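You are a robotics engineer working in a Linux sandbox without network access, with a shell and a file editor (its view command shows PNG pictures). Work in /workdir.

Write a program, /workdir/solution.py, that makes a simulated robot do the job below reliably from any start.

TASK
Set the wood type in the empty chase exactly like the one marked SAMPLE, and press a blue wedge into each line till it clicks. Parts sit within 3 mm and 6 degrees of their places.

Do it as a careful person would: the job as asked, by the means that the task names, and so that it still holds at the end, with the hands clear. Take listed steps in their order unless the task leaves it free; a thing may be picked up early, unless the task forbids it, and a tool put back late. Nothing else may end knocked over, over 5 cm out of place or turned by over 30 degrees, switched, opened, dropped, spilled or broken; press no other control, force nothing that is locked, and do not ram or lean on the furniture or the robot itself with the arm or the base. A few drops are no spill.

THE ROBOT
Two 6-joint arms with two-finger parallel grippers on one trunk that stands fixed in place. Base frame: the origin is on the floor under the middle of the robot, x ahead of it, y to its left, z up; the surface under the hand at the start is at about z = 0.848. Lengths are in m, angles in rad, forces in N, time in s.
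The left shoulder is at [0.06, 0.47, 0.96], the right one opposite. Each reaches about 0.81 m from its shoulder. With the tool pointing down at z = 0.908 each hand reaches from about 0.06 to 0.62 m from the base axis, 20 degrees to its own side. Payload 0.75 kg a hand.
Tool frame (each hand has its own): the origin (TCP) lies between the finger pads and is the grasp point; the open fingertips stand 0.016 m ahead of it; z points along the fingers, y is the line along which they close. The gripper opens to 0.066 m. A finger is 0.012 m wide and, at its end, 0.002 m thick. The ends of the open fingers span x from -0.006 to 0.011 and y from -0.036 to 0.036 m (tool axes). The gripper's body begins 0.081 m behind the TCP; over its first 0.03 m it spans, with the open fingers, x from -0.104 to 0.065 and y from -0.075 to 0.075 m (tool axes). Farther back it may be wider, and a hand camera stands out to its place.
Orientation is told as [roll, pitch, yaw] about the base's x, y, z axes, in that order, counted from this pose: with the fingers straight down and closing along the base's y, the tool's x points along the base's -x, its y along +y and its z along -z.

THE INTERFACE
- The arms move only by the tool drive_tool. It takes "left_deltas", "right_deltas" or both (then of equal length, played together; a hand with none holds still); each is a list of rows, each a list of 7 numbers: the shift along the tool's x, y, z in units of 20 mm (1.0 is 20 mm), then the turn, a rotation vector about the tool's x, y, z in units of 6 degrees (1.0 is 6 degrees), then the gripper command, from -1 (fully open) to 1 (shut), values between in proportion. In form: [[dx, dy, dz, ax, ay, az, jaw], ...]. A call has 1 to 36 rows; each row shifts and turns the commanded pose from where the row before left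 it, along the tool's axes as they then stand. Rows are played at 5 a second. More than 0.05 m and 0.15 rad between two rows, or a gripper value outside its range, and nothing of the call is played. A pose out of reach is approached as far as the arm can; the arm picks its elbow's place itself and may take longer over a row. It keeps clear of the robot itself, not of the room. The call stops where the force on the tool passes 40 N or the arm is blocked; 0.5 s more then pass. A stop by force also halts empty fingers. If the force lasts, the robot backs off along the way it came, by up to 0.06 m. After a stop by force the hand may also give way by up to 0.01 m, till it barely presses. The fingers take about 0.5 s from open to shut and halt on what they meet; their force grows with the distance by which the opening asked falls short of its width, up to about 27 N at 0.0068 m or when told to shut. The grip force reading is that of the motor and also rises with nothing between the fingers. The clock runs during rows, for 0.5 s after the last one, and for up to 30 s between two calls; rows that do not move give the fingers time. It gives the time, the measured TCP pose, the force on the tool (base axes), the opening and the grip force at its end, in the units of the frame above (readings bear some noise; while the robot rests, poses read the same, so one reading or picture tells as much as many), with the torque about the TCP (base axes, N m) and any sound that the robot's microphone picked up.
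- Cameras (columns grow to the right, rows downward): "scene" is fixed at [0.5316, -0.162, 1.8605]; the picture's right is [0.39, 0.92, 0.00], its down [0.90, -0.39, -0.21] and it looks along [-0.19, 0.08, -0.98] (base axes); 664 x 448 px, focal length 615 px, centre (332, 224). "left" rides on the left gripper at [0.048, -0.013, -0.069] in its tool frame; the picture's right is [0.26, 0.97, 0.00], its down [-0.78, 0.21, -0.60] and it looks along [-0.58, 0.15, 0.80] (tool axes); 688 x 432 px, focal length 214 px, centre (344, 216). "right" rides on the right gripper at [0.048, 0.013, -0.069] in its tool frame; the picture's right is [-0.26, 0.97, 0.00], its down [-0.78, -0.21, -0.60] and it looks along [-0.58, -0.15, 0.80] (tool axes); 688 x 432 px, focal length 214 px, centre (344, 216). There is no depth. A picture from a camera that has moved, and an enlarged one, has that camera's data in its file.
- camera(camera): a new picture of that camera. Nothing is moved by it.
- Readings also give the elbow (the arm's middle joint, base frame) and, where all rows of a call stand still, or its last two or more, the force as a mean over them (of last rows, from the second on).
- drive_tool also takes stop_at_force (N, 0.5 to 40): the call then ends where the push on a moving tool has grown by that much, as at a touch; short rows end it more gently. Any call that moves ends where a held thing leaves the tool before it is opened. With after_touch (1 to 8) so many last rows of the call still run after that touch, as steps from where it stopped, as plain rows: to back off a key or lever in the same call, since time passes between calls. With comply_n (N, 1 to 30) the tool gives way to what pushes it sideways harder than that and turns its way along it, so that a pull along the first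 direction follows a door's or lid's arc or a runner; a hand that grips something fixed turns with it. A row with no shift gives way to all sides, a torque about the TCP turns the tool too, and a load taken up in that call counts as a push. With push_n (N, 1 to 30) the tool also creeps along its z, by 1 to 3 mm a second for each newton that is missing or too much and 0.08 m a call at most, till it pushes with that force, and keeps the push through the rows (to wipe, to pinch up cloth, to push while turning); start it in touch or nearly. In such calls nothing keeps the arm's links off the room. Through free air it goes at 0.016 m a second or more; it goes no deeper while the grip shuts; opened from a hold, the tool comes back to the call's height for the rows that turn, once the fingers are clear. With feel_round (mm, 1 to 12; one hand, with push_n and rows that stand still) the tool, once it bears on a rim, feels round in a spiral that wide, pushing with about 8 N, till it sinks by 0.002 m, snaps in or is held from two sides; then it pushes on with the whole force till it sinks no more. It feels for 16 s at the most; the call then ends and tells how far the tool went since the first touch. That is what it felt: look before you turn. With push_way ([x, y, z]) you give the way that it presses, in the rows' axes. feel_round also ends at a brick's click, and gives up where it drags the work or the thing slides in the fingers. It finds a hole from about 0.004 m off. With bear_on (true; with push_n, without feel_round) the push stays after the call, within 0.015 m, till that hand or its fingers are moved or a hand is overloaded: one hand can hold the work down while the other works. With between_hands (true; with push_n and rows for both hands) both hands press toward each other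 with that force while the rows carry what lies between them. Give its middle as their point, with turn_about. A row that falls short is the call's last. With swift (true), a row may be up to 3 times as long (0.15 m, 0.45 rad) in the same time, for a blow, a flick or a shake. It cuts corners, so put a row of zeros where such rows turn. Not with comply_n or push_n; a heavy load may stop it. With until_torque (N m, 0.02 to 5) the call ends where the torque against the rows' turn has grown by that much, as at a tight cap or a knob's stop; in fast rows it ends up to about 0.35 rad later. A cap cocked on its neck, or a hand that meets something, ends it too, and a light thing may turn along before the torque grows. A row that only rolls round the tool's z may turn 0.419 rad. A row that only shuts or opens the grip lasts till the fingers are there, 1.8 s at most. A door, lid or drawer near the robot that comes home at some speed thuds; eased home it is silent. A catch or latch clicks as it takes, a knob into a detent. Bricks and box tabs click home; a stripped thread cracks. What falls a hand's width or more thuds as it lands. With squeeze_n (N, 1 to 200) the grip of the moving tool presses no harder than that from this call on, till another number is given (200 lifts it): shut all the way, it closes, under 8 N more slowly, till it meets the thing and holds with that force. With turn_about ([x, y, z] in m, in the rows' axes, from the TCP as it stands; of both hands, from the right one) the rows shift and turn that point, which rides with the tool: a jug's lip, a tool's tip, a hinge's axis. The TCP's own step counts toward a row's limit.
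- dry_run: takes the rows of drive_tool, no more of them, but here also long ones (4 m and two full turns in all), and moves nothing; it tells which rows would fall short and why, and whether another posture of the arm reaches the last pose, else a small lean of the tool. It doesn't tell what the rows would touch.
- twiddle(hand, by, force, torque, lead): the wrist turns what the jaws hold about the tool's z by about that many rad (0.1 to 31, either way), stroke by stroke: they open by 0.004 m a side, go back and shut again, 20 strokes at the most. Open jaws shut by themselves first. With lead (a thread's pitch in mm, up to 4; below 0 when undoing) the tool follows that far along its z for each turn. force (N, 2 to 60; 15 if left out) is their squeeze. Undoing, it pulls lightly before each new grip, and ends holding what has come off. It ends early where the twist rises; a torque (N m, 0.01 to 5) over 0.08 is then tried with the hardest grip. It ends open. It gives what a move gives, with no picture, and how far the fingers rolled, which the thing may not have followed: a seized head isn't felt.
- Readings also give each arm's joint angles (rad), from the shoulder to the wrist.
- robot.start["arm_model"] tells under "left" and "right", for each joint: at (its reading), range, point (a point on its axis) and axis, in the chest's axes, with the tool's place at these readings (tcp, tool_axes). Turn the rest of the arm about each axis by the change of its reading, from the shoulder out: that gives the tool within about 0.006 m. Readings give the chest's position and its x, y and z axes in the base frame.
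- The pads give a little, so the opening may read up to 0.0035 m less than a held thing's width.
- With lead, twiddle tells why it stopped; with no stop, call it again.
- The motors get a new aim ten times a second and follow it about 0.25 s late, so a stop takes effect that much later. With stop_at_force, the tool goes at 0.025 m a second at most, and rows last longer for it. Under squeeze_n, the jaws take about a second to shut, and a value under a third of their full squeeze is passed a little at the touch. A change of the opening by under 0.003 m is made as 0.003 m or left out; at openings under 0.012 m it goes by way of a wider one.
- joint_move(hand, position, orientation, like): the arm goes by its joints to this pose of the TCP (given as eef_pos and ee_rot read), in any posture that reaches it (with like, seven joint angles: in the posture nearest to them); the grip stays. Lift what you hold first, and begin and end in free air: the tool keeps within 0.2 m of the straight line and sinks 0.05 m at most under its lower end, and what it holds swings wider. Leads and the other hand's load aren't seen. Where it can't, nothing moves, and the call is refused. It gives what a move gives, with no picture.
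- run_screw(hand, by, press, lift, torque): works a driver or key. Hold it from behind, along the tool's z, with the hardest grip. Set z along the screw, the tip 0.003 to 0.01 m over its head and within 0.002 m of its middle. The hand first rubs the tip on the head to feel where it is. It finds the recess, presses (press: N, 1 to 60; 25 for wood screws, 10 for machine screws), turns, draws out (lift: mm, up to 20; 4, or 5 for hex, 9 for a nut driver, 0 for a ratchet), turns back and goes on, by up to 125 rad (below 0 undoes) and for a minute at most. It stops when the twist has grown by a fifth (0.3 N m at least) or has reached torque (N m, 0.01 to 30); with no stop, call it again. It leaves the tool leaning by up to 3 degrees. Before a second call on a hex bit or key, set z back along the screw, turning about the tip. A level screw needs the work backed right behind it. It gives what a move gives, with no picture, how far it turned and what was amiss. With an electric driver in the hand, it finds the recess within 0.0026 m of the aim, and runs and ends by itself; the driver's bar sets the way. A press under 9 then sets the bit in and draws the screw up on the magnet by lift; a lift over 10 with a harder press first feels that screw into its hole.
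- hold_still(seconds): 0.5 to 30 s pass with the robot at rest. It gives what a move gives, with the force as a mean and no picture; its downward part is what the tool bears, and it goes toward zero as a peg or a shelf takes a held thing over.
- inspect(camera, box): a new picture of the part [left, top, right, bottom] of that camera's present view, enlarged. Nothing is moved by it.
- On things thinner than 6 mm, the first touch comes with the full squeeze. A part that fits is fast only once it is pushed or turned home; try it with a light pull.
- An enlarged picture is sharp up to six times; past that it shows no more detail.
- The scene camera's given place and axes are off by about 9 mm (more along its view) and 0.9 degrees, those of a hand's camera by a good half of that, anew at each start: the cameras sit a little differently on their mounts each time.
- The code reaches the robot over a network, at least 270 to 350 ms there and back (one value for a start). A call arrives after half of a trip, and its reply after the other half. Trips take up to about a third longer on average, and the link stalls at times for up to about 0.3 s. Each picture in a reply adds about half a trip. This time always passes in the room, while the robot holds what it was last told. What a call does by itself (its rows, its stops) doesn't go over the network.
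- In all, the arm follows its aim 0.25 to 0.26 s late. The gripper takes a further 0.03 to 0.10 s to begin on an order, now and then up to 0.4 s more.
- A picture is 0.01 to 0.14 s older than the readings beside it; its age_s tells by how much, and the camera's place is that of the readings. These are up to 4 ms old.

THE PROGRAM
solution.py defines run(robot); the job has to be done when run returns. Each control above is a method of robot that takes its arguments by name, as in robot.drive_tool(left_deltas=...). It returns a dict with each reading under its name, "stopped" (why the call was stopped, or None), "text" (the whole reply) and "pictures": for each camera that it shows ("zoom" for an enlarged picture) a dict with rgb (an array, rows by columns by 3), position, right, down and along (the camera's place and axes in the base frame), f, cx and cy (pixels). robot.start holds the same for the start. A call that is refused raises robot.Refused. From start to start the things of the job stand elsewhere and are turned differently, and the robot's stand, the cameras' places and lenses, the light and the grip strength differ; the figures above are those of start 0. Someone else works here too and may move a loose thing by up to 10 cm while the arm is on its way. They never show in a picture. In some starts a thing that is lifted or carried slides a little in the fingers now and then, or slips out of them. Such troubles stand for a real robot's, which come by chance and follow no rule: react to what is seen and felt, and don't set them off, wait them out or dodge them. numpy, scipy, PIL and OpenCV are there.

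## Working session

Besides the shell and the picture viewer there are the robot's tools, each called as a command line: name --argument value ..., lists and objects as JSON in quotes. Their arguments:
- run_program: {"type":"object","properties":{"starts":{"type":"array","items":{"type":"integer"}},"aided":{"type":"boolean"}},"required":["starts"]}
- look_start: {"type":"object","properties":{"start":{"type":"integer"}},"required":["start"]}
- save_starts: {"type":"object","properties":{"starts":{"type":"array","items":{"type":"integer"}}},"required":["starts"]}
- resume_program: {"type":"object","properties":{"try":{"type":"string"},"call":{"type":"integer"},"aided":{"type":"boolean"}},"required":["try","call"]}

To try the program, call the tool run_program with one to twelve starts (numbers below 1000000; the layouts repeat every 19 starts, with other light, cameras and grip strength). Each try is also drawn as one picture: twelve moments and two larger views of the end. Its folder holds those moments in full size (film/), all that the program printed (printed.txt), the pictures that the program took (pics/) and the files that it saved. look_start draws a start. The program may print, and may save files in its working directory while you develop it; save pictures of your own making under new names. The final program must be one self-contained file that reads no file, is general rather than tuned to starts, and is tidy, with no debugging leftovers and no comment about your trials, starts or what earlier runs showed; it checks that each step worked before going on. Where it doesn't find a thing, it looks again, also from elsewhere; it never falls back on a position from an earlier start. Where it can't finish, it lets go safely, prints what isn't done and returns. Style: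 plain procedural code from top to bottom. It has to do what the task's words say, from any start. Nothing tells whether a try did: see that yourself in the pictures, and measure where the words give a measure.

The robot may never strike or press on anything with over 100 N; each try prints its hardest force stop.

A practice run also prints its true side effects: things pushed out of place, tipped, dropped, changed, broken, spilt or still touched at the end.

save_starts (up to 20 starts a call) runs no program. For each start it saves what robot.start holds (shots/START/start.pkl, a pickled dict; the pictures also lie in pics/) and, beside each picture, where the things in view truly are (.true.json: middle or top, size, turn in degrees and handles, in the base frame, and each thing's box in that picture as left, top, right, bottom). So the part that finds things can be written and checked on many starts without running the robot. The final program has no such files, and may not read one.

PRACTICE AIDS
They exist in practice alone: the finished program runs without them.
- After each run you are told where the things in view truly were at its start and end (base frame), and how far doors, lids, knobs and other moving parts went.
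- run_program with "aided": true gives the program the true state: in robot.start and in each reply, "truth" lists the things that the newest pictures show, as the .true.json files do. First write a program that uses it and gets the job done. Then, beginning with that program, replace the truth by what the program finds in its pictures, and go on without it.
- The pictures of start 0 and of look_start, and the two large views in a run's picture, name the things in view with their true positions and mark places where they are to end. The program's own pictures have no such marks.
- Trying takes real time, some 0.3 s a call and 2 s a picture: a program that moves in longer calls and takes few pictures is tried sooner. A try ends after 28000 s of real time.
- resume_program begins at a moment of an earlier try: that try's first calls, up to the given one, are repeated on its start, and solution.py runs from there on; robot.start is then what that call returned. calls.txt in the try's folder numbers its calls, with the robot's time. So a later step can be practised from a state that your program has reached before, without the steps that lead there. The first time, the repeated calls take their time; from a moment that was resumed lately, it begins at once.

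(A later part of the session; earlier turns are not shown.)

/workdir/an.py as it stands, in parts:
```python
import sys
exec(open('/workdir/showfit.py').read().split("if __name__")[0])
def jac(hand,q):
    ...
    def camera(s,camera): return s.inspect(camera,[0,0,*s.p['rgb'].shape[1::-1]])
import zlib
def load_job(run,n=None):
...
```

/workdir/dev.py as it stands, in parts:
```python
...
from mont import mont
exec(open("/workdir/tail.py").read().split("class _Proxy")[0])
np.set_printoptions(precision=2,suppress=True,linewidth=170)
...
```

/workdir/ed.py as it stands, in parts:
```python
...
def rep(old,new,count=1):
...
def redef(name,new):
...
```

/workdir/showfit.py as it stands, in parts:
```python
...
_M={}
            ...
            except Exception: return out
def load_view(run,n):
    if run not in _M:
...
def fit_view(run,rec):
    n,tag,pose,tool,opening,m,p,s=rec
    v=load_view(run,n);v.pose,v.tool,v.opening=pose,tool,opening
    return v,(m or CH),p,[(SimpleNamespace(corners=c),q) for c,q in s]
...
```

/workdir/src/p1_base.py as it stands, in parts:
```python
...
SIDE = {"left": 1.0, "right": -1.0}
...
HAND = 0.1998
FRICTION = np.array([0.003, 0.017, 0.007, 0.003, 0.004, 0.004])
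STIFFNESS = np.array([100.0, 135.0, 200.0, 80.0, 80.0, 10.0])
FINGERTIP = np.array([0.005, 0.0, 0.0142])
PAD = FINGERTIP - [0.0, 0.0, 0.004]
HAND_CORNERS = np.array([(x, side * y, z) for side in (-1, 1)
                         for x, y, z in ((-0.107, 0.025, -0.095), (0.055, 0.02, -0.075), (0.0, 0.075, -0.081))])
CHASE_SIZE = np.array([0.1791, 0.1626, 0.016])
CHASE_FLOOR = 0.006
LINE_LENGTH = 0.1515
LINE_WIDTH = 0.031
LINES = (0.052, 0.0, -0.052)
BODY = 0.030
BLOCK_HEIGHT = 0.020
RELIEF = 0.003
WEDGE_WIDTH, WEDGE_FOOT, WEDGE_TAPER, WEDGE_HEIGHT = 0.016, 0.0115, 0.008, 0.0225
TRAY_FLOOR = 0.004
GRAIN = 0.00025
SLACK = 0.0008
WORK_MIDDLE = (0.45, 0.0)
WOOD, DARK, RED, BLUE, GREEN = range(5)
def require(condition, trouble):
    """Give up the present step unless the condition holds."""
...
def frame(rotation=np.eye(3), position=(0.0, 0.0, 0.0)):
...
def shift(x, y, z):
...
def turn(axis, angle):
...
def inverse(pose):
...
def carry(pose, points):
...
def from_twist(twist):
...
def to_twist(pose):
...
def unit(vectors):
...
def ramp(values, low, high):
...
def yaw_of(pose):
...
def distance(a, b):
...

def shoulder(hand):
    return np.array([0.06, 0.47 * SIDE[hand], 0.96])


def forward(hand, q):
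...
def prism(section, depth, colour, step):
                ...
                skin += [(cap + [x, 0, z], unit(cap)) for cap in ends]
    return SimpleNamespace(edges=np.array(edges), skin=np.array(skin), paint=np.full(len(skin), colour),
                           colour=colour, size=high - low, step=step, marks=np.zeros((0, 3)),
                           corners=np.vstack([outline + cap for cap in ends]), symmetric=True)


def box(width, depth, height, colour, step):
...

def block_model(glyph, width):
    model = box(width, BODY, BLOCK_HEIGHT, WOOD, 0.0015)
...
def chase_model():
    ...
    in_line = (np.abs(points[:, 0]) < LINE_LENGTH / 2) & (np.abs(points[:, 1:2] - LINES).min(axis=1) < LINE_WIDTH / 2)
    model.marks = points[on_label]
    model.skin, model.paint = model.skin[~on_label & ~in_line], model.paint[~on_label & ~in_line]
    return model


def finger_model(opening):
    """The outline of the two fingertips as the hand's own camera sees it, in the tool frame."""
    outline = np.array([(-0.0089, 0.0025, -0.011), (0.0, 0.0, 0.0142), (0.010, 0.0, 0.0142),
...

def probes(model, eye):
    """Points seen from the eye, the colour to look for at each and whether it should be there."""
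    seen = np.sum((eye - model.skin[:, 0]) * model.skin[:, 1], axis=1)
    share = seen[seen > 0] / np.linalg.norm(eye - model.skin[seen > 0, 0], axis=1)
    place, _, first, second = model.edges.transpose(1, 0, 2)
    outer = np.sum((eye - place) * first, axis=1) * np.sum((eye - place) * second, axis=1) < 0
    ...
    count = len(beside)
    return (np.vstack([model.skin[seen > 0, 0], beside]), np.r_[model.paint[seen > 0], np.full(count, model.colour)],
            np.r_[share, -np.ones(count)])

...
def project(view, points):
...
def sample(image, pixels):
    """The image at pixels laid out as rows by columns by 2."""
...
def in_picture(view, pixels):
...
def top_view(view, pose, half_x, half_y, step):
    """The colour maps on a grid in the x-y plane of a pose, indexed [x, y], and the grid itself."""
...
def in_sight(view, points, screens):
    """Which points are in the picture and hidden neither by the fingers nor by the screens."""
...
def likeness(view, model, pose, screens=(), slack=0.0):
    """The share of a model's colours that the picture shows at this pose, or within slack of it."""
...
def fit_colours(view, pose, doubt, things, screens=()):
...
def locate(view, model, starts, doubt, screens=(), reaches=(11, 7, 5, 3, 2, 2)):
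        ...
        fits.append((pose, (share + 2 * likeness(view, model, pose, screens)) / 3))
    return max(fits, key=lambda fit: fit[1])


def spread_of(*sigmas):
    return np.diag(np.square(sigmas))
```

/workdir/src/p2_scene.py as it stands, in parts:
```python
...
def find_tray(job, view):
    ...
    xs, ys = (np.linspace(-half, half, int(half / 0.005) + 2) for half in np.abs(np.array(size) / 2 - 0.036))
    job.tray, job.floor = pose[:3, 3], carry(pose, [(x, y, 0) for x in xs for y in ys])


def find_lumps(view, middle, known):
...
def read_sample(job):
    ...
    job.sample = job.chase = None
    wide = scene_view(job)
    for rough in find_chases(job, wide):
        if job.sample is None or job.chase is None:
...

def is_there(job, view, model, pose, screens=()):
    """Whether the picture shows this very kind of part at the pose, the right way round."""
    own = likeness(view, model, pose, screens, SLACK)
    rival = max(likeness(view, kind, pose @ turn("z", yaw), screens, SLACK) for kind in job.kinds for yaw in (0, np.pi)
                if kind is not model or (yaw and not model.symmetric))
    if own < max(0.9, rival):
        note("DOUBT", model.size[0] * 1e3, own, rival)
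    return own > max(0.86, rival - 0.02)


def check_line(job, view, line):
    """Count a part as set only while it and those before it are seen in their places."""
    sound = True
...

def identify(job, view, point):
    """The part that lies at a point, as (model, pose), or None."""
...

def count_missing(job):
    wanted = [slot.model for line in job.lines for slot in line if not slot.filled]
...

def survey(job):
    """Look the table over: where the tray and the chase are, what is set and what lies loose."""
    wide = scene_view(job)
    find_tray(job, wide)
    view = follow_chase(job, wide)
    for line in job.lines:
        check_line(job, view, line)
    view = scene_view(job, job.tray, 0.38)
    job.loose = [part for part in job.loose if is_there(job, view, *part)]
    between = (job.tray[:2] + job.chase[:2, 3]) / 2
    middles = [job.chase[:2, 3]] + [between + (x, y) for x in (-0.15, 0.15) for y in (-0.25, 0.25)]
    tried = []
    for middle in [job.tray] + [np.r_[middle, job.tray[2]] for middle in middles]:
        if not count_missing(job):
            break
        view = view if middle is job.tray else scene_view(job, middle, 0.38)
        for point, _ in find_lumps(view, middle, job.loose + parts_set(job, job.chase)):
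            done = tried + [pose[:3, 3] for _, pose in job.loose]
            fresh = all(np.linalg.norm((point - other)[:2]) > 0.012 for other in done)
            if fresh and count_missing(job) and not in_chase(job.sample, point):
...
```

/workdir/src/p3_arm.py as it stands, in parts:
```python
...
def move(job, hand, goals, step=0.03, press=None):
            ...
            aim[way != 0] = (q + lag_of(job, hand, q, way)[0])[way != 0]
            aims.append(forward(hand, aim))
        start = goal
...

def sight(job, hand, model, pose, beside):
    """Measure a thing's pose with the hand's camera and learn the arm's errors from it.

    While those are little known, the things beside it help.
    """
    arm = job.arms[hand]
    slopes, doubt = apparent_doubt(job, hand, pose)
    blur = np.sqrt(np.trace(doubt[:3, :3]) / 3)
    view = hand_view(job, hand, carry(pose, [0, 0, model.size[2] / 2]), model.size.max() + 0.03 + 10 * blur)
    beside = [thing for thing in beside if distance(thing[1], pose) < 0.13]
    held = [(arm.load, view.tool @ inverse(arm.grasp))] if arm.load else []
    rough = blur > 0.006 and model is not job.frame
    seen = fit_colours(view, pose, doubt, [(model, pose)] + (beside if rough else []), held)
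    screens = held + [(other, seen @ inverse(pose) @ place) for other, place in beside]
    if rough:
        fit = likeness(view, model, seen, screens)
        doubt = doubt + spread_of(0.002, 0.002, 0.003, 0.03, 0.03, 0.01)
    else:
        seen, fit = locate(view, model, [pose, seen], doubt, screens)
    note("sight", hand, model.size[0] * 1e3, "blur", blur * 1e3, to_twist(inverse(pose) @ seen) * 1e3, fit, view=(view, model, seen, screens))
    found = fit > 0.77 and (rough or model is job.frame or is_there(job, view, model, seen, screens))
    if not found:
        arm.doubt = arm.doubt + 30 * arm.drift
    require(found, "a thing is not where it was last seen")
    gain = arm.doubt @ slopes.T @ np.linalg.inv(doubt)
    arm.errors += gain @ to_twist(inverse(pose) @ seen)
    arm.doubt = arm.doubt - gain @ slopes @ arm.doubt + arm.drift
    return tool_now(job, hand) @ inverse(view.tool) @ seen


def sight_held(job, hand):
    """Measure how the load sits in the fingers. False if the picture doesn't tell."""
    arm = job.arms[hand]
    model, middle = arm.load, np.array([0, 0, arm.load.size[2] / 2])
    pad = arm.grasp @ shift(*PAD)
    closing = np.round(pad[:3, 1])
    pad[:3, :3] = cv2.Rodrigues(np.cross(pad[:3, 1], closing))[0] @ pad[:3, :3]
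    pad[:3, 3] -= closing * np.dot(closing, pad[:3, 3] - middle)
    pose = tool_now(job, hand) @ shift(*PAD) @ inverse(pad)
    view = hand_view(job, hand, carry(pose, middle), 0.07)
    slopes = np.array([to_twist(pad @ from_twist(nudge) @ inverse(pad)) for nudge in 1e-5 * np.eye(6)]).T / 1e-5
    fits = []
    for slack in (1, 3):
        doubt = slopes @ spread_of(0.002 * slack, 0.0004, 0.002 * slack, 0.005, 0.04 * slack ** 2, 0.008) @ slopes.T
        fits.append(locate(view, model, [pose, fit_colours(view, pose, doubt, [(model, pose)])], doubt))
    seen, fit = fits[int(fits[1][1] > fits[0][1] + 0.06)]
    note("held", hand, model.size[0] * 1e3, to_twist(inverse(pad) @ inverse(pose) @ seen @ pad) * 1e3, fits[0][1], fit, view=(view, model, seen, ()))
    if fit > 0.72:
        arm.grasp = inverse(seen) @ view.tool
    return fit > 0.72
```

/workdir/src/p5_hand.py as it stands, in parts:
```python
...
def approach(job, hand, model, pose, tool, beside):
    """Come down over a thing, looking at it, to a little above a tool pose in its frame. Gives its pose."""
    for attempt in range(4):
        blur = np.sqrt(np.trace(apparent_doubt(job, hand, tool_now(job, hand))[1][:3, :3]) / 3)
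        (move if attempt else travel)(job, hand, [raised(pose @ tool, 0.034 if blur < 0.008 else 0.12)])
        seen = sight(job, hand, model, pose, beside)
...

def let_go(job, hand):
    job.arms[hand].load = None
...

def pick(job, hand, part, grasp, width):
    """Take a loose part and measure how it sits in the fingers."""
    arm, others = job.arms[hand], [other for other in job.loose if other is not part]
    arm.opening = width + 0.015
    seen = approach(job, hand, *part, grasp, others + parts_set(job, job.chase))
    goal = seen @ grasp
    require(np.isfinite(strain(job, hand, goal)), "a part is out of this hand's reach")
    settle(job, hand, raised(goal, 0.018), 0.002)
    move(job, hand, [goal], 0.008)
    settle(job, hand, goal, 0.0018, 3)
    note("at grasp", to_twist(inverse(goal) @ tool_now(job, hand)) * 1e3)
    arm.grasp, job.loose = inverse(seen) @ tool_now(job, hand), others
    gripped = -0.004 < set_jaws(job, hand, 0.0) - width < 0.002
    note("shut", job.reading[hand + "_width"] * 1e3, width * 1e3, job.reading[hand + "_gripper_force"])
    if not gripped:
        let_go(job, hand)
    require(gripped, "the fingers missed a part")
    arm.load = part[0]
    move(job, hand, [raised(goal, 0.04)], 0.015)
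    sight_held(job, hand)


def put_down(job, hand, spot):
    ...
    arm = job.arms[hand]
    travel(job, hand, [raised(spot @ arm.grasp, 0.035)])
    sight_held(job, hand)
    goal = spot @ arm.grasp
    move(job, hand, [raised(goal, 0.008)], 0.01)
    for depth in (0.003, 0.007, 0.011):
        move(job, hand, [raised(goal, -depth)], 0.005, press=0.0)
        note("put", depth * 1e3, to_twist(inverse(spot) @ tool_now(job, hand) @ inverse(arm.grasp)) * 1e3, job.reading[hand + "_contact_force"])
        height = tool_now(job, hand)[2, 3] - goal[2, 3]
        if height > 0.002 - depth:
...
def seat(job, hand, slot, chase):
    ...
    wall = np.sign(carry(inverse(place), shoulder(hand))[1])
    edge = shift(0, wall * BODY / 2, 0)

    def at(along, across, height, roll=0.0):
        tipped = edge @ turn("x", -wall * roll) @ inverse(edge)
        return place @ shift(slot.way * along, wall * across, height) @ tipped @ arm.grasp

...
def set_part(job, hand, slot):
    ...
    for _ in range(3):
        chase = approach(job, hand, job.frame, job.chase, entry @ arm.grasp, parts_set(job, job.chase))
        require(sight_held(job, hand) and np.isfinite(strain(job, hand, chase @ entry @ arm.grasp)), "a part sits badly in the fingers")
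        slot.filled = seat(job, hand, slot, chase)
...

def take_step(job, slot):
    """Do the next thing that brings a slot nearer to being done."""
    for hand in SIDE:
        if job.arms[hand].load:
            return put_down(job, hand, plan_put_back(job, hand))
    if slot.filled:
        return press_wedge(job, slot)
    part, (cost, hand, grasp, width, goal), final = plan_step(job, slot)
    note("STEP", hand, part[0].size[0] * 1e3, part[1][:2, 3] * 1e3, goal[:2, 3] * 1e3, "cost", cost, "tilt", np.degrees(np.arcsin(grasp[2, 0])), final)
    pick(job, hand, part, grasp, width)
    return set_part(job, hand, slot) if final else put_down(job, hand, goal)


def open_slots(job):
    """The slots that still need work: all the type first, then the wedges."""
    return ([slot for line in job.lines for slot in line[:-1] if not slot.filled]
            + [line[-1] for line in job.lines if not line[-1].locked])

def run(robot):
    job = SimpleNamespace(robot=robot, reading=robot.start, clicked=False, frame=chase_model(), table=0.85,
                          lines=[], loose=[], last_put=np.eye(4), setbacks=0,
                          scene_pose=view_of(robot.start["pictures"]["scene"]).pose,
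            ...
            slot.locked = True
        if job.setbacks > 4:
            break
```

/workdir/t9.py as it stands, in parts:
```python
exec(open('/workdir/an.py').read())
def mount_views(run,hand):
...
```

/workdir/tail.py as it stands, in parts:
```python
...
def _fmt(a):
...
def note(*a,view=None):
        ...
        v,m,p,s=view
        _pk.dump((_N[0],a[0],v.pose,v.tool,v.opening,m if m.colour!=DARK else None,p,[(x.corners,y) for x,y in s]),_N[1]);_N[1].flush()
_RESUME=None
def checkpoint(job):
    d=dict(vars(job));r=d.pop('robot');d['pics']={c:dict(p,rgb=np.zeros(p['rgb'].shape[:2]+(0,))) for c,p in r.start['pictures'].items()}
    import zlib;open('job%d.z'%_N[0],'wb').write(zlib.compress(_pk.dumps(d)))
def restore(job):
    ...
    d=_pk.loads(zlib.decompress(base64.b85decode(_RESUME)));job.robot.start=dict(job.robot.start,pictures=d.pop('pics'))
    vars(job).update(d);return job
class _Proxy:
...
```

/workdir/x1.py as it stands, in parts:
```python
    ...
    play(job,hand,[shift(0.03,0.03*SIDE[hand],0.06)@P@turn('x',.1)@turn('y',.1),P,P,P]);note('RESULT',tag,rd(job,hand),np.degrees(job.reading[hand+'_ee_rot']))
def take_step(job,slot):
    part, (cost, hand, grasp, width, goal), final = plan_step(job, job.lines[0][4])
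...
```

```bash
cd /workdir && cp -r src src_v2 && python3 - <<'E'
from ed import *
# ---- base
rep('''FRICTION = np''','''JOINT_LIMITS = np.array([(-3.0, -1.75, 0.41, -3.0, 0.1, -3.02), (3.0, 1.2, 3.0, 3.0, 2.17, 3.02)])
FRICTION = np''')
rep("            aims.append(forward(hand, aim))","            aims.append(forward(hand, np.clip(aim, *JOINT_LIMITS)))")
rep('''def shoulder(hand):''','''def spread_of(*sigmas):
    return np.diag(np.square(sigmas))


def spread_about(pivot, *sigmas):
    """The covariance of a pose that is uncertain by sigmas along and about the axes of a pivot fixed to it."""
    slopes = np.array([to_twist(pivot @ from_twist(nudge) @ inverse(pivot)) for nudge in 1e-5 * np.eye(6)]).T / 1e-5
    return slopes @ spread_of(*sigmas) @ slopes.T


def shoulder(hand):''')
rep('''    return max(fits, key=lambda fit: fit[1])


def spread_of(*sigmas):
    return np.diag(np.square(sigmas))
''','''    return max(fits, key=lambda fit: fit[1])
''')
rep('''    return SimpleNamespace(edges=np.array(edges), skin=np.array(skin), paint=np.full(len(skin), colour),
                           colour=colour, size=high - low, step=step, marks=np.zeros((0, 3)),
                           corners=np.vstack([outline + cap for cap in ends]), symmetric=True)
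''','''    model = SimpleNamespace(edges=np.array(edges), skin=np.array(skin), paint=np.full(len(skin), colour),
                            colour=colour, size=high - low, middle=(high + low) / 2, step=step, marks=np.zeros((0, 3)),
                            corners=np.vstack([outline + cap for cap in ends]), symmetric=True, glyph=None)
    model.kind = model.faceless = model
    return model
''')
redef('block_model','''
def under_glyph(model, points):
    cells = np.clip((points[:, :2] + model.size[:2] / 2) / GRAIN, 0, np.array(model.glyph.mask.shape) - 1).astype(int)
    return model.glyph.mask[cells[:, 0], cells[:, 1]]


def block_model(glyph, width):
    """A block with its raised glyph. Its faceless twin stands for it while it lies toppled."""
    model = box(width, BODY, BLOCK_HEIGHT, WOOD, 0.0015)
    model.glyph, model.symmetric = glyph, np.abs(glyph.shape - np.rot90(glyph.shape, 2)).mean() < 0.1
    inked = under_glyph(model, model.skin[:, 0]) & (model.skin[:, 1, 2] > 0.5)
    rim = model.skin[inked, 0] + [0, 0, RELIEF / 2]
    walls = [(point + way * model.step / 2, way) for way in np.array([(1, 0, 0), (0, 1, 0), (-1, 0, 0), (0, -1, 0)])
             for point in rim[~under_glyph(model, rim + way * model.step)]]
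    model.paint[inked] = glyph.colour
    model.skin[inked, 0, 2] += RELIEF
    model.skin, model.paint = np.vstack([model.skin, walls]), np.r_[model.paint, np.full(len(walls), glyph.colour)]
    sides = model.skin[:, 1, 2] < 0.5
    model.faceless = SimpleNamespace(**dict(vars(model), skin=model.skin[sides], paint=model.paint[sides]))
    return model
''')
rep('''    model.marks = points[on_label]
''','''    model.marks = points[on_label]
    ys = np.sort(np.r_[np.add.outer(LINES, [-LINE_WIDTH / 2, LINE_WIDTH / 2]).ravel(), -CHASE_SIZE[1] / 2, CHASE_SIZE[1] / 2])
    end = box((CHASE_SIZE[0] - LINE_LENGTH) / 2, *CHASE_SIZE[1:], DARK, 0.1)
    model.bars = ([(box(CHASE_SIZE[0], b - a, top, DARK, 0.1), shift(0, (a + b) / 2, 0)) for a, b in ys.reshape(-1, 2)]
                  + [(end, shift(side * (CHASE_SIZE[0] + LINE_LENGTH) / 4, 0, 0)) for side in (-1, 1)]
                  + [(box(*CHASE_SIZE[:2], CHASE_FLOOR, DARK, 0.1), frame())])
''')
rep('''def probes(model, eye):''','''def clearance(points, things):
    """How far points lie outside the nearest of the things, each taken as a box."""
    room = np.full(points.shape[:-1], 1.0)
    for model, pose in things:
        room = np.minimum(room, (np.abs(carry(inverse(pose), points) - model.middle) - model.size / 2).max(axis=-1))
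    return room


def middle_of(model, pose):
    return carry(pose, model.middle)


def near(point, things, reach):
    return [thing for thing in things if clearance(point, [thing]) < reach]


def probes(model, eye):''')
rep('''    seen = np.sum((eye - model.skin[:, 0]) * model.skin[:, 1], axis=1)
    share = seen[seen > 0] / np.linalg.norm(eye - model.skin[seen > 0, 0], axis=1)
''','''    to_eye = unit(eye - model.skin[:, 0])
    share, paint = np.sum(to_eye * model.skin[:, 1], axis=1), model.paint.copy()
    seen = share > 1e-3
    if model.glyph:
        face = np.flatnonzero(seen & (model.skin[:, 1, 2] > 0.5))
        for rise in (RELIEF / 2, RELIEF):
            paint[face[under_glyph(model, model.skin[face, 0] + rise * to_eye[face] / share[face, None])]] = model.glyph.colour
''')
rep('''    return (np.vstack([model.skin[seen > 0, 0], beside]), np.r_[model.paint[seen > 0], np.full(count, model.colour)],
            np.r_[share, -np.ones(count)])''','''    return (np.vstack([model.skin[seen, 0], beside]), np.r_[paint[seen], np.full(count, model.colour)],
            np.r_[share[seen], -np.ones(count)])''')
# ---- scene
rep('''    job.tray, job.floor = pose[:3, 3], carry(pose, [(x, y, 0) for x in xs for y in ys])
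''','''    job.tray, job.floor = pose[:3, 3], carry(pose, [(x, y, 0) for x in xs for y in ys])
    job.slab = box(*size, TRAY_FLOOR, GREEN, 0.1), pose @ shift(0, 0, -TRAY_FLOOR)
''')
redef('is_there','''
def is_there(job, view, model, pose, screens=()):
    """Whether the picture shows this very kind of part at the pose, the right way round."""
    own = likeness(view, model, pose, screens, SLACK)
    if pose[2, 2] < 0.95:
        return own > 0.8
    rival = max(likeness(view, kind, pose @ turn("z", yaw), screens, SLACK) for kind in job.kinds for yaw in (0, np.pi)
                if kind is not model or (yaw and not model.symmetric))
    if own < max(0.9, rival - 0.005):
        note("DOUBT", model.size[0] * 1e3, own, rival)
    return own > max(0.86, rival - 0.02)
''')
redef('identify','''
def solids(job):
    """All that a part may lie on or a finger may meet."""
    return ([(bar, chase @ place) for chase in (job.chase, job.sample) for bar, place in job.frame.bars]
            + [(slot.model, job.sample @ slot.place) for line in job.lines for slot in line]
            + parts_set(job, job.chase) + job.loose)


def let_rest(job, view, model, pose):
    """Slide a pose along the line of sight to the lowest place where it cuts into nothing."""
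    middle = middle_of(model, pose)
    points = middle + (carry(pose, model.edges[::2, 0]) - middle) * [0.8, 0.8, 1]
    ray = view.pose[:3, 3] - middle
    slides = np.outer(job.table + np.arange(0, 0.04, 0.001) - points[:, 2].min(), ray / ray[2])
    room = clearance(points + slides[:, None] + [0, 0, 0.0005], near(middle, solids(job) + [job.slab], 0.04))
    return shift(*slides[np.argmax(room.min(axis=1) > 0)]) @ pose


def match(view, model, start, sigmas, screens):
    """Fit a part near a pose that is uncertain by sigmas in the base's axes: (score, model, pose)."""
    doubt = spread_about(frame(start[:3, :3].T, model.middle), *sigmas)
    start = fit_colours(view, start, doubt, [(model, start)], screens)
    pose, fit = locate(view, model, [start], doubt, screens, (5, 3, 2))
    hidden = 1 - in_sight(view, carry(pose, model.skin[::7, 0]), screens).mean()
    return (fit + 3 * likeness(view, model, pose, screens, SLACK)) / 4 - ramp(hidden, 0.5, 1.5), model, pose


def best_of(matches):
    return max(matches, key=lambda found: found[0])


def match_standing(job, view, point, screens):
    """The best match of an upright part near a point."""
    pose = shift(*point) @ turn("z", job.upright)
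    for quarters, slack, swing in ((1, 0.004, 0.8), (4, 0.001, 0.08)):
        score, model, pose = best_of(match(view, kind, pose @ turn("z", quarter * np.pi / 2), (slack, slack, 1e-5, 1e-5, 1e-5, swing), screens)
                                     for kind in job.kinds for quarter in range(quarters))
        pose = let_rest(job, view, model, pose)
    known = yaw_of(job.last_put) if distance(job.last_put, pose) < 0.02 else job.upright
    return score, model, pose @ turn("z", np.pi * (model.symmetric and np.cos(yaw_of(pose) - known) < 0))


def match_toppled(job, view, kind, middle, screens):
    """The best match of a part of this kind that leans or has fallen over near a point."""
    matches = []
    for tip in (frame(), turn("x", np.pi / 2), turn("y", np.pi / 2), turn("x", np.pi)):
        model = kind if tip[2, 2] > 0.5 else kind.faceless
        for yaw in np.arange(8) * np.pi / 4:
            start = shift(*middle) @ turn("z", yaw) @ tip @ shift(*-model.middle)
            matches.append(match(view, model, start, (0.003, 0.003, 1e-5, 0.15, 0.15, 0.3), screens))
    matches.sort(key=lambda found: -found[0])
    score, model, pose = best_of(matches + [match(view, *found[1:], (0.001, 0.001, 1e-5, 0.2, 0.2, 0.1), screens) for found in matches[:8]])
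    return score, model, let_rest(job, view, model, pose)


def identify(job, view, point):
    """The part that lies at a point, as (model, pose), or None."""
    screens = near(point, job.loose + parts_set(job, job.chase), 0.03)
    score, model, pose = match_standing(job, view, point, screens)
    first = score
    if score < 0.93 or model.colour == BLUE:
        kinds = [model] if model.colour == BLUE else [kind for kind in missing(job) if kind.colour == WOOD]
        toppled = [match_toppled(job, view, kind, middle_of(model, pose), screens) for kind in kinds]
        score, model, pose = best_of([(score + 0.02, model, pose)] + toppled)
    note("identify", model.size[0] * 1e3, pose[:3, 3] * 1e3, np.degrees(yaw_of(pose)), pose[2, :3], np.array([first, score]) * 100, view=(view, model, pose, screens))
    return (model, pose) if score > 0.85 else None
''')
redef('count_missing','''
def missing(job):
    """The kinds of which fewer parts are at hand than are still needed."""
    wanted = [slot.model for line in job.lines for slot in line if not slot.filled]
    at_hand = [model.kind for model, _ in job.loose] + [arm.load.kind for arm in job.arms.values() if arm.load]
    return [kind for kind in job.kinds if sum(model is kind for model in wanted) > sum(model is kind for model in at_hand)]


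def find_changes(job, wide):
    """Points of the table that look different since all the parts were last at hand, the plainest first."""
    plane = shift(*WORK_MIDDLE, job.table + TRAY_FLOOR)
    points = carry(plane, top_view(wide, plane, 0.4, 0.8, 0.002)[1])
    pixels = project(wide, points + [0, 0, BLOCK_HEIGHT])
    change = np.abs(sample(wide.maps - job.before.maps, pixels)[..., [WOOD, BLUE]]).sum(axis=2) * in_picture(wide, pixels)
    change, found = ndimage.gaussian_filter(change, 4), []
    while change.max() > 0.15 and len(found) < 8:
        found.append(points[np.unravel_index(change.argmax(), change.shape)])
        change[np.linalg.norm(points - found[-1], axis=2) < 0.025] = 0
    return found


def examine(job, points, close_view):
    """Look closely at one point after another for as long as parts are missing."""
    for point in points:
        if missing(job) and not near(point + [0, 0, BLOCK_HEIGHT / 2], job.loose, 0.002):
            part = identify(job, close_view(point), point)
            job.loose += [part] if part else []
''')
redef('survey','''
def survey(job):
    """Look the table over: where the tray and the chase are, what is set and what lies loose."""
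    wide = scene_view(job)
    find_tray(job, wide)
    view = follow_chase(job, wide)
    for line in job.lines:
        check_line(job, view, line)
    on_chase = [point for point, _ in find_lumps(view, job.chase[:3, 3] + [0, 0, CHASE_FLOOR], parts_set(job, job.chase))
                if in_chase(job.chase, point)]
    view = scene_view(job, job.tray, 0.38)
    job.loose = [part for part in job.loose if not is_stray(job, part) and is_there(job, view, *part)]
    for elsewhere in ([], on_chase + find_changes(job, wide)):
        on_tray = [point for point, inside in find_lumps(view, job.tray, job.loose) if inside]
        examine(job, elsewhere + on_tray, lambda point: scene_view(job, point, 0.12))
    if not missing(job):
        job.before = wide
    note("survey", len(job.loose), "missing", len(missing(job)))
''')
rep('''def solids(job):''','''def is_stray(job, part):
    """Whether a loose part is not upright, or lies on a chase or on other parts."""
    pose = part[1]
    return pose[2, 2] < 0.9999 or pose[2, 3] > job.table + TRAY_FLOOR + 0.001


def solids(job):''')
rep('''    wide = scene_view(job)
    for rough in find_chases(job, wide):''','''    wide = job.before = scene_view(job)
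    for rough in find_chases(job, wide):''')
# ---- arm
redef('sight','''
def sight(job, hand, model, pose, beside):
    """Measure a thing's pose with the hand's camera and learn the arm's errors from it.

    While those are little known, the things beside it help.
    """
    arm = job.arms[hand]
    slopes, usual = apparent_doubt(job, hand, pose)
    blur = np.sqrt(np.trace(usual[:3, :3]) / 3)
    view = hand_view(job, hand, middle_of(model, pose), model.size.max() + 0.04 + 10 * blur + 0.02 * job.setbacks)
    beside = [thing for thing in beside if distance(thing[1], pose) < 0.13]
    held = [(arm.load, view.tool @ inverse(arm.grasp))] if arm.load else []
    rough = blur > 0.006 and model is not job.frame
    astray = usual + spread_about(frame(pose[:3, :3].T, model.middle), 0.004, 0.004, 0.008, 0.15, 0.15, 0.15)
    doubts = [usual] if rough or model is job.frame else [astray] * 2 if is_stray(job, (model, pose)) else [usual, astray]
    seen = pose
    for doubt in doubts:
        start = seen if doubt is doubts[0] else pose
        seen = fit_colours(view, start, doubt, [(model, start)] + (beside if rough else []), held)
        screens = held + [(other, seen @ inverse(pose) @ place if doubt is usual else place) for other, place in beside]
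        if rough:
            found = likeness(view, model, seen, screens) > 0.77
            doubt = doubt + spread_of(0.002, 0.002, 0.003, 0.03, 0.03, 0.01)
            fit = likeness(view, model, seen, screens)
        else:
            seen, fit = locate(view, model, [pose, seen], doubt, screens)
            found = fit > 0.77 and (model is job.frame or is_there(job, view, model, seen, screens))
        note("sight" if doubt is usual else "ASTRAY", hand, model.size[0] * 1e3, "blur", blur * 1e3, to_twist(inverse(pose) @ seen) * 1e3, fit, view=(view, model, seen, screens))
        if found:
            break
    else:
        arm.doubt = arm.doubt + 15 * arm.drift
    require(found, "a thing is not where it was last seen")
    gain = arm.doubt @ slopes.T @ np.linalg.inv(doubt)
    arm.errors += gain @ to_twist(inverse(pose) @ seen)
    arm.doubt = arm.doubt - gain @ slopes @ arm.doubt + arm.drift
    return tool_now(job, hand) @ inverse(view.tool) @ seen
''')
redef('sight_held','''
def sight_held(job, hand):
    """Measure how the load sits in the fingers. False if the picture doesn't tell."""
    arm = job.arms[hand]
    model, pad = arm.load, arm.grasp @ shift(*PAD)
    closing = np.round(pad[:3, 1])
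    pad[:3, :3] = cv2.Rodrigues(np.cross(pad[:3, 1], closing))[0] @ pad[:3, :3]
    pad[:3, 3] -= closing * np.dot(closing, pad[:3, 3] - model.middle)
    pose = tool_now(job, hand) @ shift(*PAD) @ inverse(pad)
    view = hand_view(job, hand, middle_of(model, pose), 0.075)
    seen, fit = pose, 0.0
    for slack, swing in [(1, 0.0)] + [(3, swing) for swing in (0.0, 0.7, -0.7, 1.4, -1.4)]:
        if not swing or fit < 0.8:
            start = pose @ pad @ turn("y", swing) @ inverse(pad)
            doubt = spread_about(pad, 0.002 * slack, 0.0004, 0.002 * slack, 0.005, 0.04 * slack ** 2, 0.008)
            other, better = locate(view, model, [start, fit_colours(view, start, doubt, [(model, start)])], doubt)
            if better > fit + 0.04:
                seen, fit = other, better
    note("held", hand, model.size[0] * 1e3, to_twist(inverse(pad) @ inverse(pose) @ seen @ pad) * 1e3, fit, view=(view, model, seen, ()))
    if fit > 0.72:
        arm.grasp = inverse(seen) @ view.tool
    return fit > 0.72
''')
E
cat > src/p4_work.py <<'E'
# ---------------------------------------------------------------- planning

def strain(job, hand, tools):
    """How unwelcome tool poses are to an arm; infinite where it can't take them."""
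    q = joints_to_read(job, hand, tools)
    cost = 2 * ramp(q[..., 2], 0.95, 0.5) ** 2 + ramp(np.abs(q[..., 5]), 2.7, 2.95) ** 2
    able = (q[..., 2] > 0.5) & (np.abs(q[..., 5]) < 2.95) & (q[..., 1] < 1.17) & (q[..., 4] < 2.0) & (q[..., 4] > 0.3)
    lowest = (tools[..., 2, :3] @ HAND_CORNERS.T).min(axis=-1) + tools[..., 2, 3]
    return np.where(able & (np.abs(q[..., 3]) < 2.0) & (lowest > job.table + 0.033), cost, np.inf)


def eased(job, hand, tool, most):
    """The nearest pose to this one that the arm can take, tipped about the line between the pads."""
    angles = sorted(np.linspace(-most, most, 21), key=abs)
    tools = np.array([tool @ shift(*PAD) @ turn("y", angle) @ shift(*-PAD) for angle in angles])
    able = np.isfinite(strain(job, hand, tools))
    require(able.any(), "the hand can't take the pose that a part needs")
    return tools[able.argmax()]


def whim(job, count):
    """Chance costs that grow with the setbacks, so that what failed is tried in another way."""
    return job.dice.random(count) * max(job.setbacks - 1, 0)


def grasps_of(job, model, up=(0, 0, 1)):
    """Ways to hold a part from above, that being up in its frame: tool poses in that frame, widths and costs."""
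    axes = np.roll(np.eye(3), np.argmax(np.abs(up)) + 1, axis=0)
    axes[:, 1:] *= np.sign(axes[:, 2] @ up)
    size = np.abs(model.size @ axes)
    above = size[2] / 2 - 0.004 if axes[2, 2] > 0.5 else 0.003
    choices = [(quarter, tilt) for quarter in range(4) for tilt in np.radians(np.arange(-45, 36, 5))]
    tools = frame(axes, model.middle) @ [tool_over((0, 0, above), quarter * np.pi / 2, tilt) for quarter, tilt in choices]
    quarters, tilts = np.array(choices).T
    costs = ((tilts - 0.26) / 0.35) ** 2 + 0.3 * (quarters % 2) + whim(job, len(tools))
    return tools, np.where(quarters % 2, size[0], size[1]), costs


def setting_cost(tools):
    """A part goes into its line only when it is held across that line."""
    return np.where(np.abs(tools[:, 1, 1]) > 0.9, 1.0 * (tools[:, 0, 0] > 0), np.inf)


def crowding(job, part, tools, widths):
    """How nearly the fingers, opened round a part, would meet other things; infinite where they would."""
    tip = np.array([(x, side * out, z) for side in (-1, 1)
                    for x, out, z in ((0, 0.001, 0.014), (0.01, 0.001, 0.014), (-0.003, 0.007, 0.002), (0.013, 0.007, 0.002),
                                      (0, -0.003, 0.014), (0.01, -0.003, 0.014))])
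    sides = np.repeat([(0, -1, 0), (0, 1, 0)], len(tip) // 2, axis=0)
    tools = part[1] @ tools
    points = (tip + sides * (widths[:, None, None] / 2 + 0.007)) @ tools[:, :3, :3].transpose(0, 2, 1) + tools[:, None, :3, 3]
    others = [other for other in near(middle_of(*part), solids(job), 0.05) if other is not part]
    room = clearance(points, others).min(axis=-1)
    return np.where(room > -0.002, 4 * ramp(room, 0.008, -0.002) ** 2, np.inf)


def plan_move(job, part, goals, goal_costs, final=False):
    """The cheapest way to take a part to one of the goals. A final move ends in the chase."""
    model, pose = part
    tools, widths, costs = grasps_of(job, model, pose[2, :3])
    costs = costs + crowding(job, part, tools, widths) + (setting_cost(tools) if final else 0.0)
    plans = [SimpleNamespace(cost=np.inf)]
    goals, goal_costs = goals[np.isfinite(goal_costs)], goal_costs[np.isfinite(goal_costs)]
    for hand in SIDE:
        taking = costs + strain(job, hand, pose @ tools)
        for k in np.flatnonzero(np.isfinite(taking) & (len(goals) > 0)):
            total = taking[k] + strain(job, hand, goals @ tools[k]) + goal_costs
            plans.append(SimpleNamespace(cost=total.min(), hand=hand, part=part, grasp=tools[k], width=widths[k],
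                                         goal=goals[total.argmin()], final=final))
    return cheapest(plans)


def cheapest(plans):
    return min(plans, key=lambda plan: plan.cost, default=SimpleNamespace(cost=np.inf))


def tray_spots(job):
    yaws = [turn("z", yaw) for yaw in job.upright + np.radians(np.arange(0, 360, 15))]
    return (np.array([shift(*point) for point in job.floor])[:, None] @ yaws).reshape(-1, 4, 4)


def room_cost(job, spots, others):
    """How tight it is at spots on the tray; infinite where a part and the open fingers don't fit."""
    if not others:
        return np.zeros(len(spots))
    room = np.linalg.norm(spots[:, None, :2, 3] - [middle_of(*other)[:2] for other in others], axis=2).min(axis=1)
    room -= 0.006 * np.abs(np.sin(2 * (np.arctan2(spots[:, 1, 0], spots[:, 0, 0]) - job.upright)))
    return np.where(room > 0.047, ramp(room, 0.058, 0.047) ** 2, np.inf)


def onward_cost(job, model, spots, goal):
    """What it would cost to set a part from each of the spots."""
    tools, _, costs = grasps_of(job, model)
    onward = np.full(len(spots), np.inf)
    for hand in SIDE:
        there = costs + setting_cost(tools) + strain(job, hand, goal @ tools)
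        for k in np.flatnonzero(np.isfinite(there) & (there < there.min() + 6)):
            onward = np.minimum(onward, there[k] + strain(job, hand, spots @ tools[k]))
    return onward


def others_than(job, part):
    return [other for other in job.loose if other is not part]


def plan_way_clear(job, part, place):
    """Move the loose part nearest to a place, other than this one, to a free spot."""
    blocker = min(others_than(job, part), key=lambda other: distance(other[1], place))
    spots = tray_spots(job)
    return plan_move(job, blocker, spots, room_cost(job, spots, job.loose + [(part[0], place)]))


def plan_step(job, slot):
    """The next move toward filling a slot: straight there, by way of a better spot, or making room."""
    goal, spots, plans = job.chase @ slot.place, tray_spots(job), []
    onward = onward_cost(job, slot.model, spots, goal)
    for part in job.loose:
        if part[0] is not slot.model or is_stray(job, part):
            continue
        others = others_than(job, part)
        plans.append(plan_move(job, part, goal[None], np.zeros(1), True))
        if plans[-1].cost < 1.5:
            continue
        plans.append(plan_move(job, part, spots, onward + room_cost(job, spots, others) + 1.0))
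        ideal = plan_move(job, part, spots, onward + 4.0)
        if others and ideal.cost <= plans[-1].cost:
            plans.append(plan_way_clear(job, part, ideal.goal if np.isfinite(ideal.cost) else part[1]))
            plans[-1].cost = min(ideal.cost, 100.0) if np.isfinite(plans[-1].cost) else np.inf
    return cheapest(plans)


def resting_places(job, model, others):
    """Poses on the tray, upright or not, in which a part may be let go of, and how good they are."""
    spots = job.dice.permutation(tray_spots(job))
    room = room_cost(job, spots, others)
    spots, room = spots[np.isfinite(room)][:500], room[np.isfinite(room)][:500]
    places, costs = [], []
    for axis in "xy":
        for quarter in range(4):
            for lean in (0.0, 0.1, -0.1, 0.22, -0.22):
                pose = turn(axis, quarter * np.pi / 2 + lean) @ shift(*-model.middle)
                places.append(spots @ raised(pose, -carry(pose, model.skin[:, 0])[:, 2].min()))
                faces_away = places[-1][:, 0, 2] * (quarter % 2)
                costs.append(2 * room + 25 * min(quarter, 4 - quarter) + 10 * abs(lean) + 3 * faces_away)
    return np.concatenate(places), np.concatenate(costs)


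def plan_tidying(job):
    """The move that takes the topmost stray part that can be taken to the tray, righting it as far as it goes."""
    strays = sorted((part for part in job.loose if is_stray(job, part)), key=lambda part: -middle_of(*part)[2])
    for part in strays:
        plan = plan_move(job, part, *resting_places(job, part[0], others_than(job, part)))
        if np.isfinite(plan.cost):
            return plan
    return cheapest(plan_way_clear(job, part, part[1]) for part in strays
                    if near(middle_of(*part), others_than(job, part), 0.03))


def plan_put_back(job, hand):
    """A free place on the tray for the part that a hand is left holding, else where it came from."""
    arm = job.arms[hand]
    places, costs = resting_places(job, arm.load, job.loose)
    costs = costs + strain(job, hand, places @ arm.grasp) + whim(job, len(costs))
    return places[costs.argmin()] if np.isfinite(costs).any() else arm.taken_at @ inverse(arm.grasp)


def plan_press(job, slot):
    """The hand that is to press a wedge, and its pose in the chase's frame."""
    tools, _, costs = grasps_of(job, slot.model)
    for tool in tools:
        corner = FINGERTIP - [0.004 * np.sign(np.round(tool[2, 0], 2)), 0, 0]
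        tool[:3, 3] += [0.0015 * slot.way, 0, WEDGE_HEIGHT] - carry(tool, corner)
    tools = slot.place @ tools
    totals = {hand: costs + strain(job, hand, job.chase @ tools) for hand in SIDE}
    hand = min(SIDE, key=lambda hand: totals[hand].min())
    require(np.isfinite(totals[hand].min()), "a wedge is out of reach")
    return hand, tools[totals[hand].argmin()]


E
python3 - <<'E'
from ed import *
redef('pick','''
def pick(job, hand, part, grasp, width):
    """Take a loose part and measure how it sits in the fingers."""
    arm, others = job.arms[hand], others_than(job, part)
    arm.opening = width + 0.015
    seen = approach(job, hand, *part, grasp, others + parts_set(job, job.chase))
    goal = arm.taken_at = eased(job, hand, seen @ grasp, 0.3)
    settle(job, hand, raised(goal, 0.014 + depth_of(part[0], seen, goal)), 0.002)
    move(job, hand, [goal], 0.008)
    settle(job, hand, goal, 0.0018, 3)
    note("at grasp", to_twist(inverse(goal) @ tool_now(job, hand)) * 1e3)
    arm.grasp, job.loose = inverse(seen) @ tool_now(job, hand), others
    gripped = abs(set_jaws(job, hand, 0.0) + 0.001 - width) < 0.004
    note("shut", job.reading[hand + "_width"] * 1e3, width * 1e3, job.reading[hand + "_gripper_force"])
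    if not gripped:
        let_go(job, hand)
    require(gripped, "the fingers missed a part")
    arm.load = part[0]
    move(job, hand, [raised(goal, 0.04)], 0.015)
    sight_held(job, hand)
''')
rep('''def let_go(job, hand):''','''def depth_of(model, pose, tool):
    """How far the pads lie below the top of a thing."""
    return carry(pose, model.corners)[:, 2].max() - carry(tool, PAD)[2]


def let_go(job, hand):''')
rep("[raised(pose @ tool, 0.034 if blur < 0.008 else 0.12)]","[raised(pose @ tool, height if blur < 0.008 else 0.12)]")
rep('''    for attempt in range(4):
        blur''','''    height = 0.03 + max(depth_of(model, pose, pose @ tool), 0.004)
    for attempt in range(4):
        blur''')
rep('''    goal = spot @ arm.grasp
''','''    goal = spot @ arm.grasp
    if np.isfinite(strain(job, hand, spot @ planned)):
        goal = eased(job, hand, goal, 0.2)
    lowest = [carry(pose, arm.load.skin[:, 0])[:, 2].min() for pose in (spot, goal @ inverse(arm.grasp))]
    goal = raised(goal, lowest[0] - lowest[1])
''')
rep('''    travel(job, hand, [raised(spot @ arm.grasp, 0.035)])
''','''    planned = arm.grasp
    travel(job, hand, [raised(spot @ planned, 0.035)])
''')
rep('''    edge = shift(0, wall * BODY / 2, 0)
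''','''    edge, grasp = shift(0, wall * BODY / 2, 0), inverse(place) @ eased(job, hand, place @ arm.grasp, 0.08)
''')
rep("@ tipped @ arm.grasp","@ tipped @ grasp")
rep('''require(sight_held(job, hand) and np.isfinite(strain(job, hand, chase @ entry @ arm.grasp)), "a part sits badly in the fingers")''','''require(sight_held(job, hand), "a part sits badly in the fingers")''')
rep('''        chase = approach(job, hand, job.frame, job.chase, entry @ arm.grasp, parts_set(job, job.chase))''','''        tool = inverse(job.chase) @ eased(job, hand, job.chase @ entry @ arm.grasp, 0.15)
        chase = approach(job, hand, job.frame, job.chase, tool, parts_set(job, job.chase))''')
redef('take_step','''
def take_step(job, slot):
    """Do the next thing that brings a slot nearer to being done."""
    if put_loads_back(job):
        return
    if missing(job) and job.setbacks:
        look_round(job)
    plan = plan_tidying(job)
    if np.isinf(plan.cost) and slot.filled:
        return press_wedge(job, slot)
    if np.isinf(plan.cost):
        plan = plan_step(job, slot)
    require(np.isfinite(plan.cost), "the next part is out of sight or out of reach")
    note("STEP", plan.hand, plan.part[0].size[0] * 1e3, plan.part[1][:2, 3] * 1e3, plan.goal[:2, 3] * 1e3, "cost", plan.cost, "tilt", np.degrees(np.arcsin(np.array([plan.part[1] @ plan.grasp, plan.goal @ plan.grasp])[:, 2, 0])), plan.final, plan.part[1][2, :3], plan.goal[2, :3])
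    pick(job, plan.hand, plan.part, plan.grasp, plan.width)
    return set_part(job, plan.hand, slot) if plan.final else put_down(job, plan.hand, plan.goal)
''')
rep('''def take_step(job, slot):''','''def put_loads_back(job):
    """Put down what the hands still hold. True if there was anything."""
    laden = [hand for hand in SIDE if job.arms[hand].load]
    for hand in laden:
        put_down(job, hand, plan_put_back(job, hand))
    return bool(laden)


def look_round(job):
    """Search for the missing parts from another side, with the cameras on the hands."""
    for hand, middle in (("left", job.tray), ("right", np.r_[job.chase[:2, 3], job.tray[2]])):
        if missing(job):
            travel(job, hand, [tool_over((0.36, 0.24 * SIDE[hand], job.table + 0.2), -0.7 * SIDE[hand], 0.6)])
            lumps = find_lumps(hand_view(job, hand), middle, job.loose + parts_set(job, job.chase))
            points = [point for point, _ in lumps if not in_chase(job.sample, point)]
            examine(job, points[:8], lambda point: hand_view(job, hand, point, 0.1))
            park(job, hand)


def take_step(job, slot):''')
rep("last_put=np.eye(4), setbacks=0,","last_put=np.eye(4), setbacks=0, dice=np.random.default_rng(0),")
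rep("if job.setbacks > 4:","if job.setbacks > 7:")
E
python3 - <<'E'
s=open('/workdir/tail.py').read()
s=s.replace("d=dict(vars(job));r=d.pop('robot')","d=dict(vars(job));d.pop('before');r=d.pop('robot')")
s=s.replace("    vars(job).update(d);return job","    vars(job).update(d);job.before=scene_view(job);job.before.maps=job.before.maps*0;return job")
s=s.replace("m if m.colour!=DARK else None","(m.size[0],m.kind is m) if m.colour!=DARK else None")
open('/workdir/tail.py','w').write(s)
s=open('/workdir/showfit.py').read()
s=s.replace("    v=load_view(run,n);v.pose","""    if isinstance(m,tuple):
        if run+'k' not in _M: _M[run+'k']=load_job(run.split('/')[-1]).kinds
        k=[k for k in _M[run+'k'] if k.size[0]==m[0]][0];m=k if m[1] else k.faceless
    v=load_view(run,n);v.pose""")
a=open('/workdir/an.py').read();i=a.index('import zlib');s=s.replace("def load_view",a[i:]+"def load_view");open('/workdir/an.py','w').write(a[:i])
open('/workdir/showfit.py','w').write(s)
E
cat t4.py; cat > xslip.py <<'E'

_play=play;_D={'n':0}
def play(job,hand,aims):
    arm=job.arms[hand]
    if 'dice' not in _D: _D['dice']=np.random.default_rng(int(abs(job.robot.start['left_eef_pos'][0])*1e4))
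    dice=_D['dice']
    if arm.load is not None and len(aims)>10 and job.setbacks==0 and _D['n']<SLIPS and dice.random()<RATE:
        k=int(dice.integers(1,len(aims)-1));_play(job,hand,aims[:k]);_D['n']+=1
        note('INJECT',arm.load.size[0]*1e3,tool_now(job,hand)[:3,3]*1e3)
        arm.opening=job.reading[hand+'_width']+0.005;load,arm.load=arm.load,None;_play(job,hand,aims[k:k+2]);arm.opening=0.0;arm.load=load;_play(job,hand,[arm.aim]*2)
    else: _play(job,hand,aims)
SLIPS=8;RATE=0.35
E
```

```text
exec(open('an.py').read())
TW=np.array([27,29,31,23,24,16,19,23,31,13,29,19,16,24,28,26,31,25,16])
def fake_job(run,n=None):
    robot=Fake(run,n)
    return SimpleNamespace(robot=robot, reading=robot.start, clicks=0, frame=chase_model(), table=0.85,loose=[], upright=None, lines=[],scene_pose=view_of(robot.start["pictures"]["scene"]).pose)
if __name__=='__main__':
  for run in sys.argv[1:]:
    job=fake_job(run);_note=note;G=[]
    if len(sys.argv)>2: note=lambda *a,**k:G.append(a)
    t=time.time()
    try:
        read_sample(job);S=[s for l in job.lines for s in l];g=[a for a in G if a[0]=='glyph']
        print(run,len({id(s.model) for s in S}),''.join('s' if s.model.symmetric else '-' for s in S)=='-----ss--s-ss-s---s','%.0f'%np.degrees(job.upright),np.round(np.array([s.model.size[0]*1e3 for s in S])-TW,1)[[0,1,2,3,4,6,9,14,15,17]],end=' ')
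        if g: print('worst %.0f same %.0f diff %.0f'%(max(a[4][0] for a in g),max(g[k][5][0] for k in (6,7,9,10,11,14)),min(g[k][5][0] for k in (1,2,3,4,5,8,12,13,15))))
    except RuntimeError as e: print(run,e)
    note=_note
```

```bash
cd /workdir && cat > t7.py <<'E'
exec(open('t4.py').read().split("if __name__=='__main__':\n  for")[0])
for run in sys.argv[1:]:
    job=fake_job(run);G=[];note=lambda *a,**k:G.append(a)
    job.arms={h:SimpleNamespace(errors=np.zeros(16),load=None) for h in SIDE};job.last_put=np.eye(4);job.setbacks=0;job.dice=np.random.default_rng(0)
    read_sample(job);t=time.time();survey(job);t1=time.time();survey(job);t2=time.time()
    S=[s for l in job.lines for s in l];I=np.array([a[5] for a in G if a[0]=='identify'])
    print(run,'w %.1f'%np.abs(np.array([s.model.size[0]*1e3 for s in S])-TW).max(),[a[1:] for a in G if a[0]=='survey'],len(I),'strays',sum(is_stray(job,p) for p in job.loose),[_fmt(a) for a in G if a[0]=='DOUBT'],'%.0fs %.1fs'%(t1-t,t2-t1),end=' ')
    print(sorted((round(a[5][0]),round(a[1])) for a in G if a[0]=='identify')[:5],end=' ');n=worst=0
    try:
      for slot in open_slots(job):
        while not slot.filled:
            p=plan_step(job,slot);n+=1;worst=max(worst,p.cost);require(np.isfinite(p.cost),'no plan')
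            job.loose=others_than(job,p.part)
            if p.final: slot.filled=True
            else: job.loose.append((p.part[0],p.goal))
            assert n<70
        if slot.model.colour==BLUE: plan_press(job,slot)
    except RuntimeError as e: print(e,end=' ')
    print('steps',n,'worst %.1f'%worst,'%.0fs'%(time.time()-t2))
E
(python3 t7.py 014_start1 014_start7 014_start8 014_start11 010_start5 & python3 t7.py 014_start12 014_start13 014_start14 014_start15 010_start4; wait) 2>&1 | cut -c1-250
```

```text
014_start1 w 0.9 [(19, 'missing', 0), (19, 'missing', 0)] 20 strays 1 [] 95s 6.1s [(93, 13), (93, 29), (93, 29), (94, 24), (95, 25)] no plan steps 13 worst inf 3s
014_start7 w 0.6 [(19, 'missing', 0), (19, 'missing', 0)] 22 strays 3 [] 79s 25.4s [(96, 16), (96, 16), (97, 16), (97, 16), (97, 16)] no plan steps 25 worst inf 5s
014_start8 w 0.7 [(19, 'missing', 0), (19, 'missing', 0)] 20 strays 1 [] 75s 8.5s [(96, 25), (97, 16), (97, 16), (97, 25), (97, 29)] no plan steps 28 worst inf 6s
014_start11 w 0.4 [(19, 'missing', 0), (19, 'missing', 0)] 20 strays 1 [] 74s 8.9s [(96, 16), (96, 16), (96, 16), (97, 16), (97, 19)] no plan steps 28 worst inf 5s
010_start5 w 0.7 [(19, 'missing', 0), (19, 'missing', 0)] 20 strays 1 [] 69s 7.4s [(97, 25), (98, 16), (98, 16), (98, 16), (98, 27)] no plan steps 25 worst inf 8s
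014_start12 w 1.0 [(19, 'missing', 0), (19, 'missing', 0)] 21 strays 2 [] 75s 16.5s [(95, 16), (95, 16), (95, 16), (96, 16), (96, 16)] no plan steps 30 worst inf 6s
014_start13 w 0.6 [(19, 'missing', 0), (19, 'missing', 0)] 22 strays 3 [] 77s 27.8s [(93, 16), (93, 16), (94, 16), (94, 16), (96, 19)] no plan steps 21 worst inf 5s
014_start14 w 0.3 [(19, 'missing', 0), (19, 'missing', 0)] 21 strays 2 [] 77s 15.1s [(93, 16), (93, 16), (95, 16), (95, 16), (97, 16)] no plan steps 29 worst inf 5s
014_start15 w 0.4 [(19, 'missing', 0), (19, 'missing', 0)] 20 strays 1 [] 75s 7.5s [(96, 16), (96, 16), (98, 16), (98, 19), (98, 19)] no plan steps 31 worst inf 6s
010_start4 w 0.9 [(19, 'missing', 0), (19, 'missing', 0)] 22 strays 3 [] 88s 6.0s [(93, 23), (93, 27), (93, 27), (94, 14), (95, 27)] no plan steps 20 worst inf 5s
```

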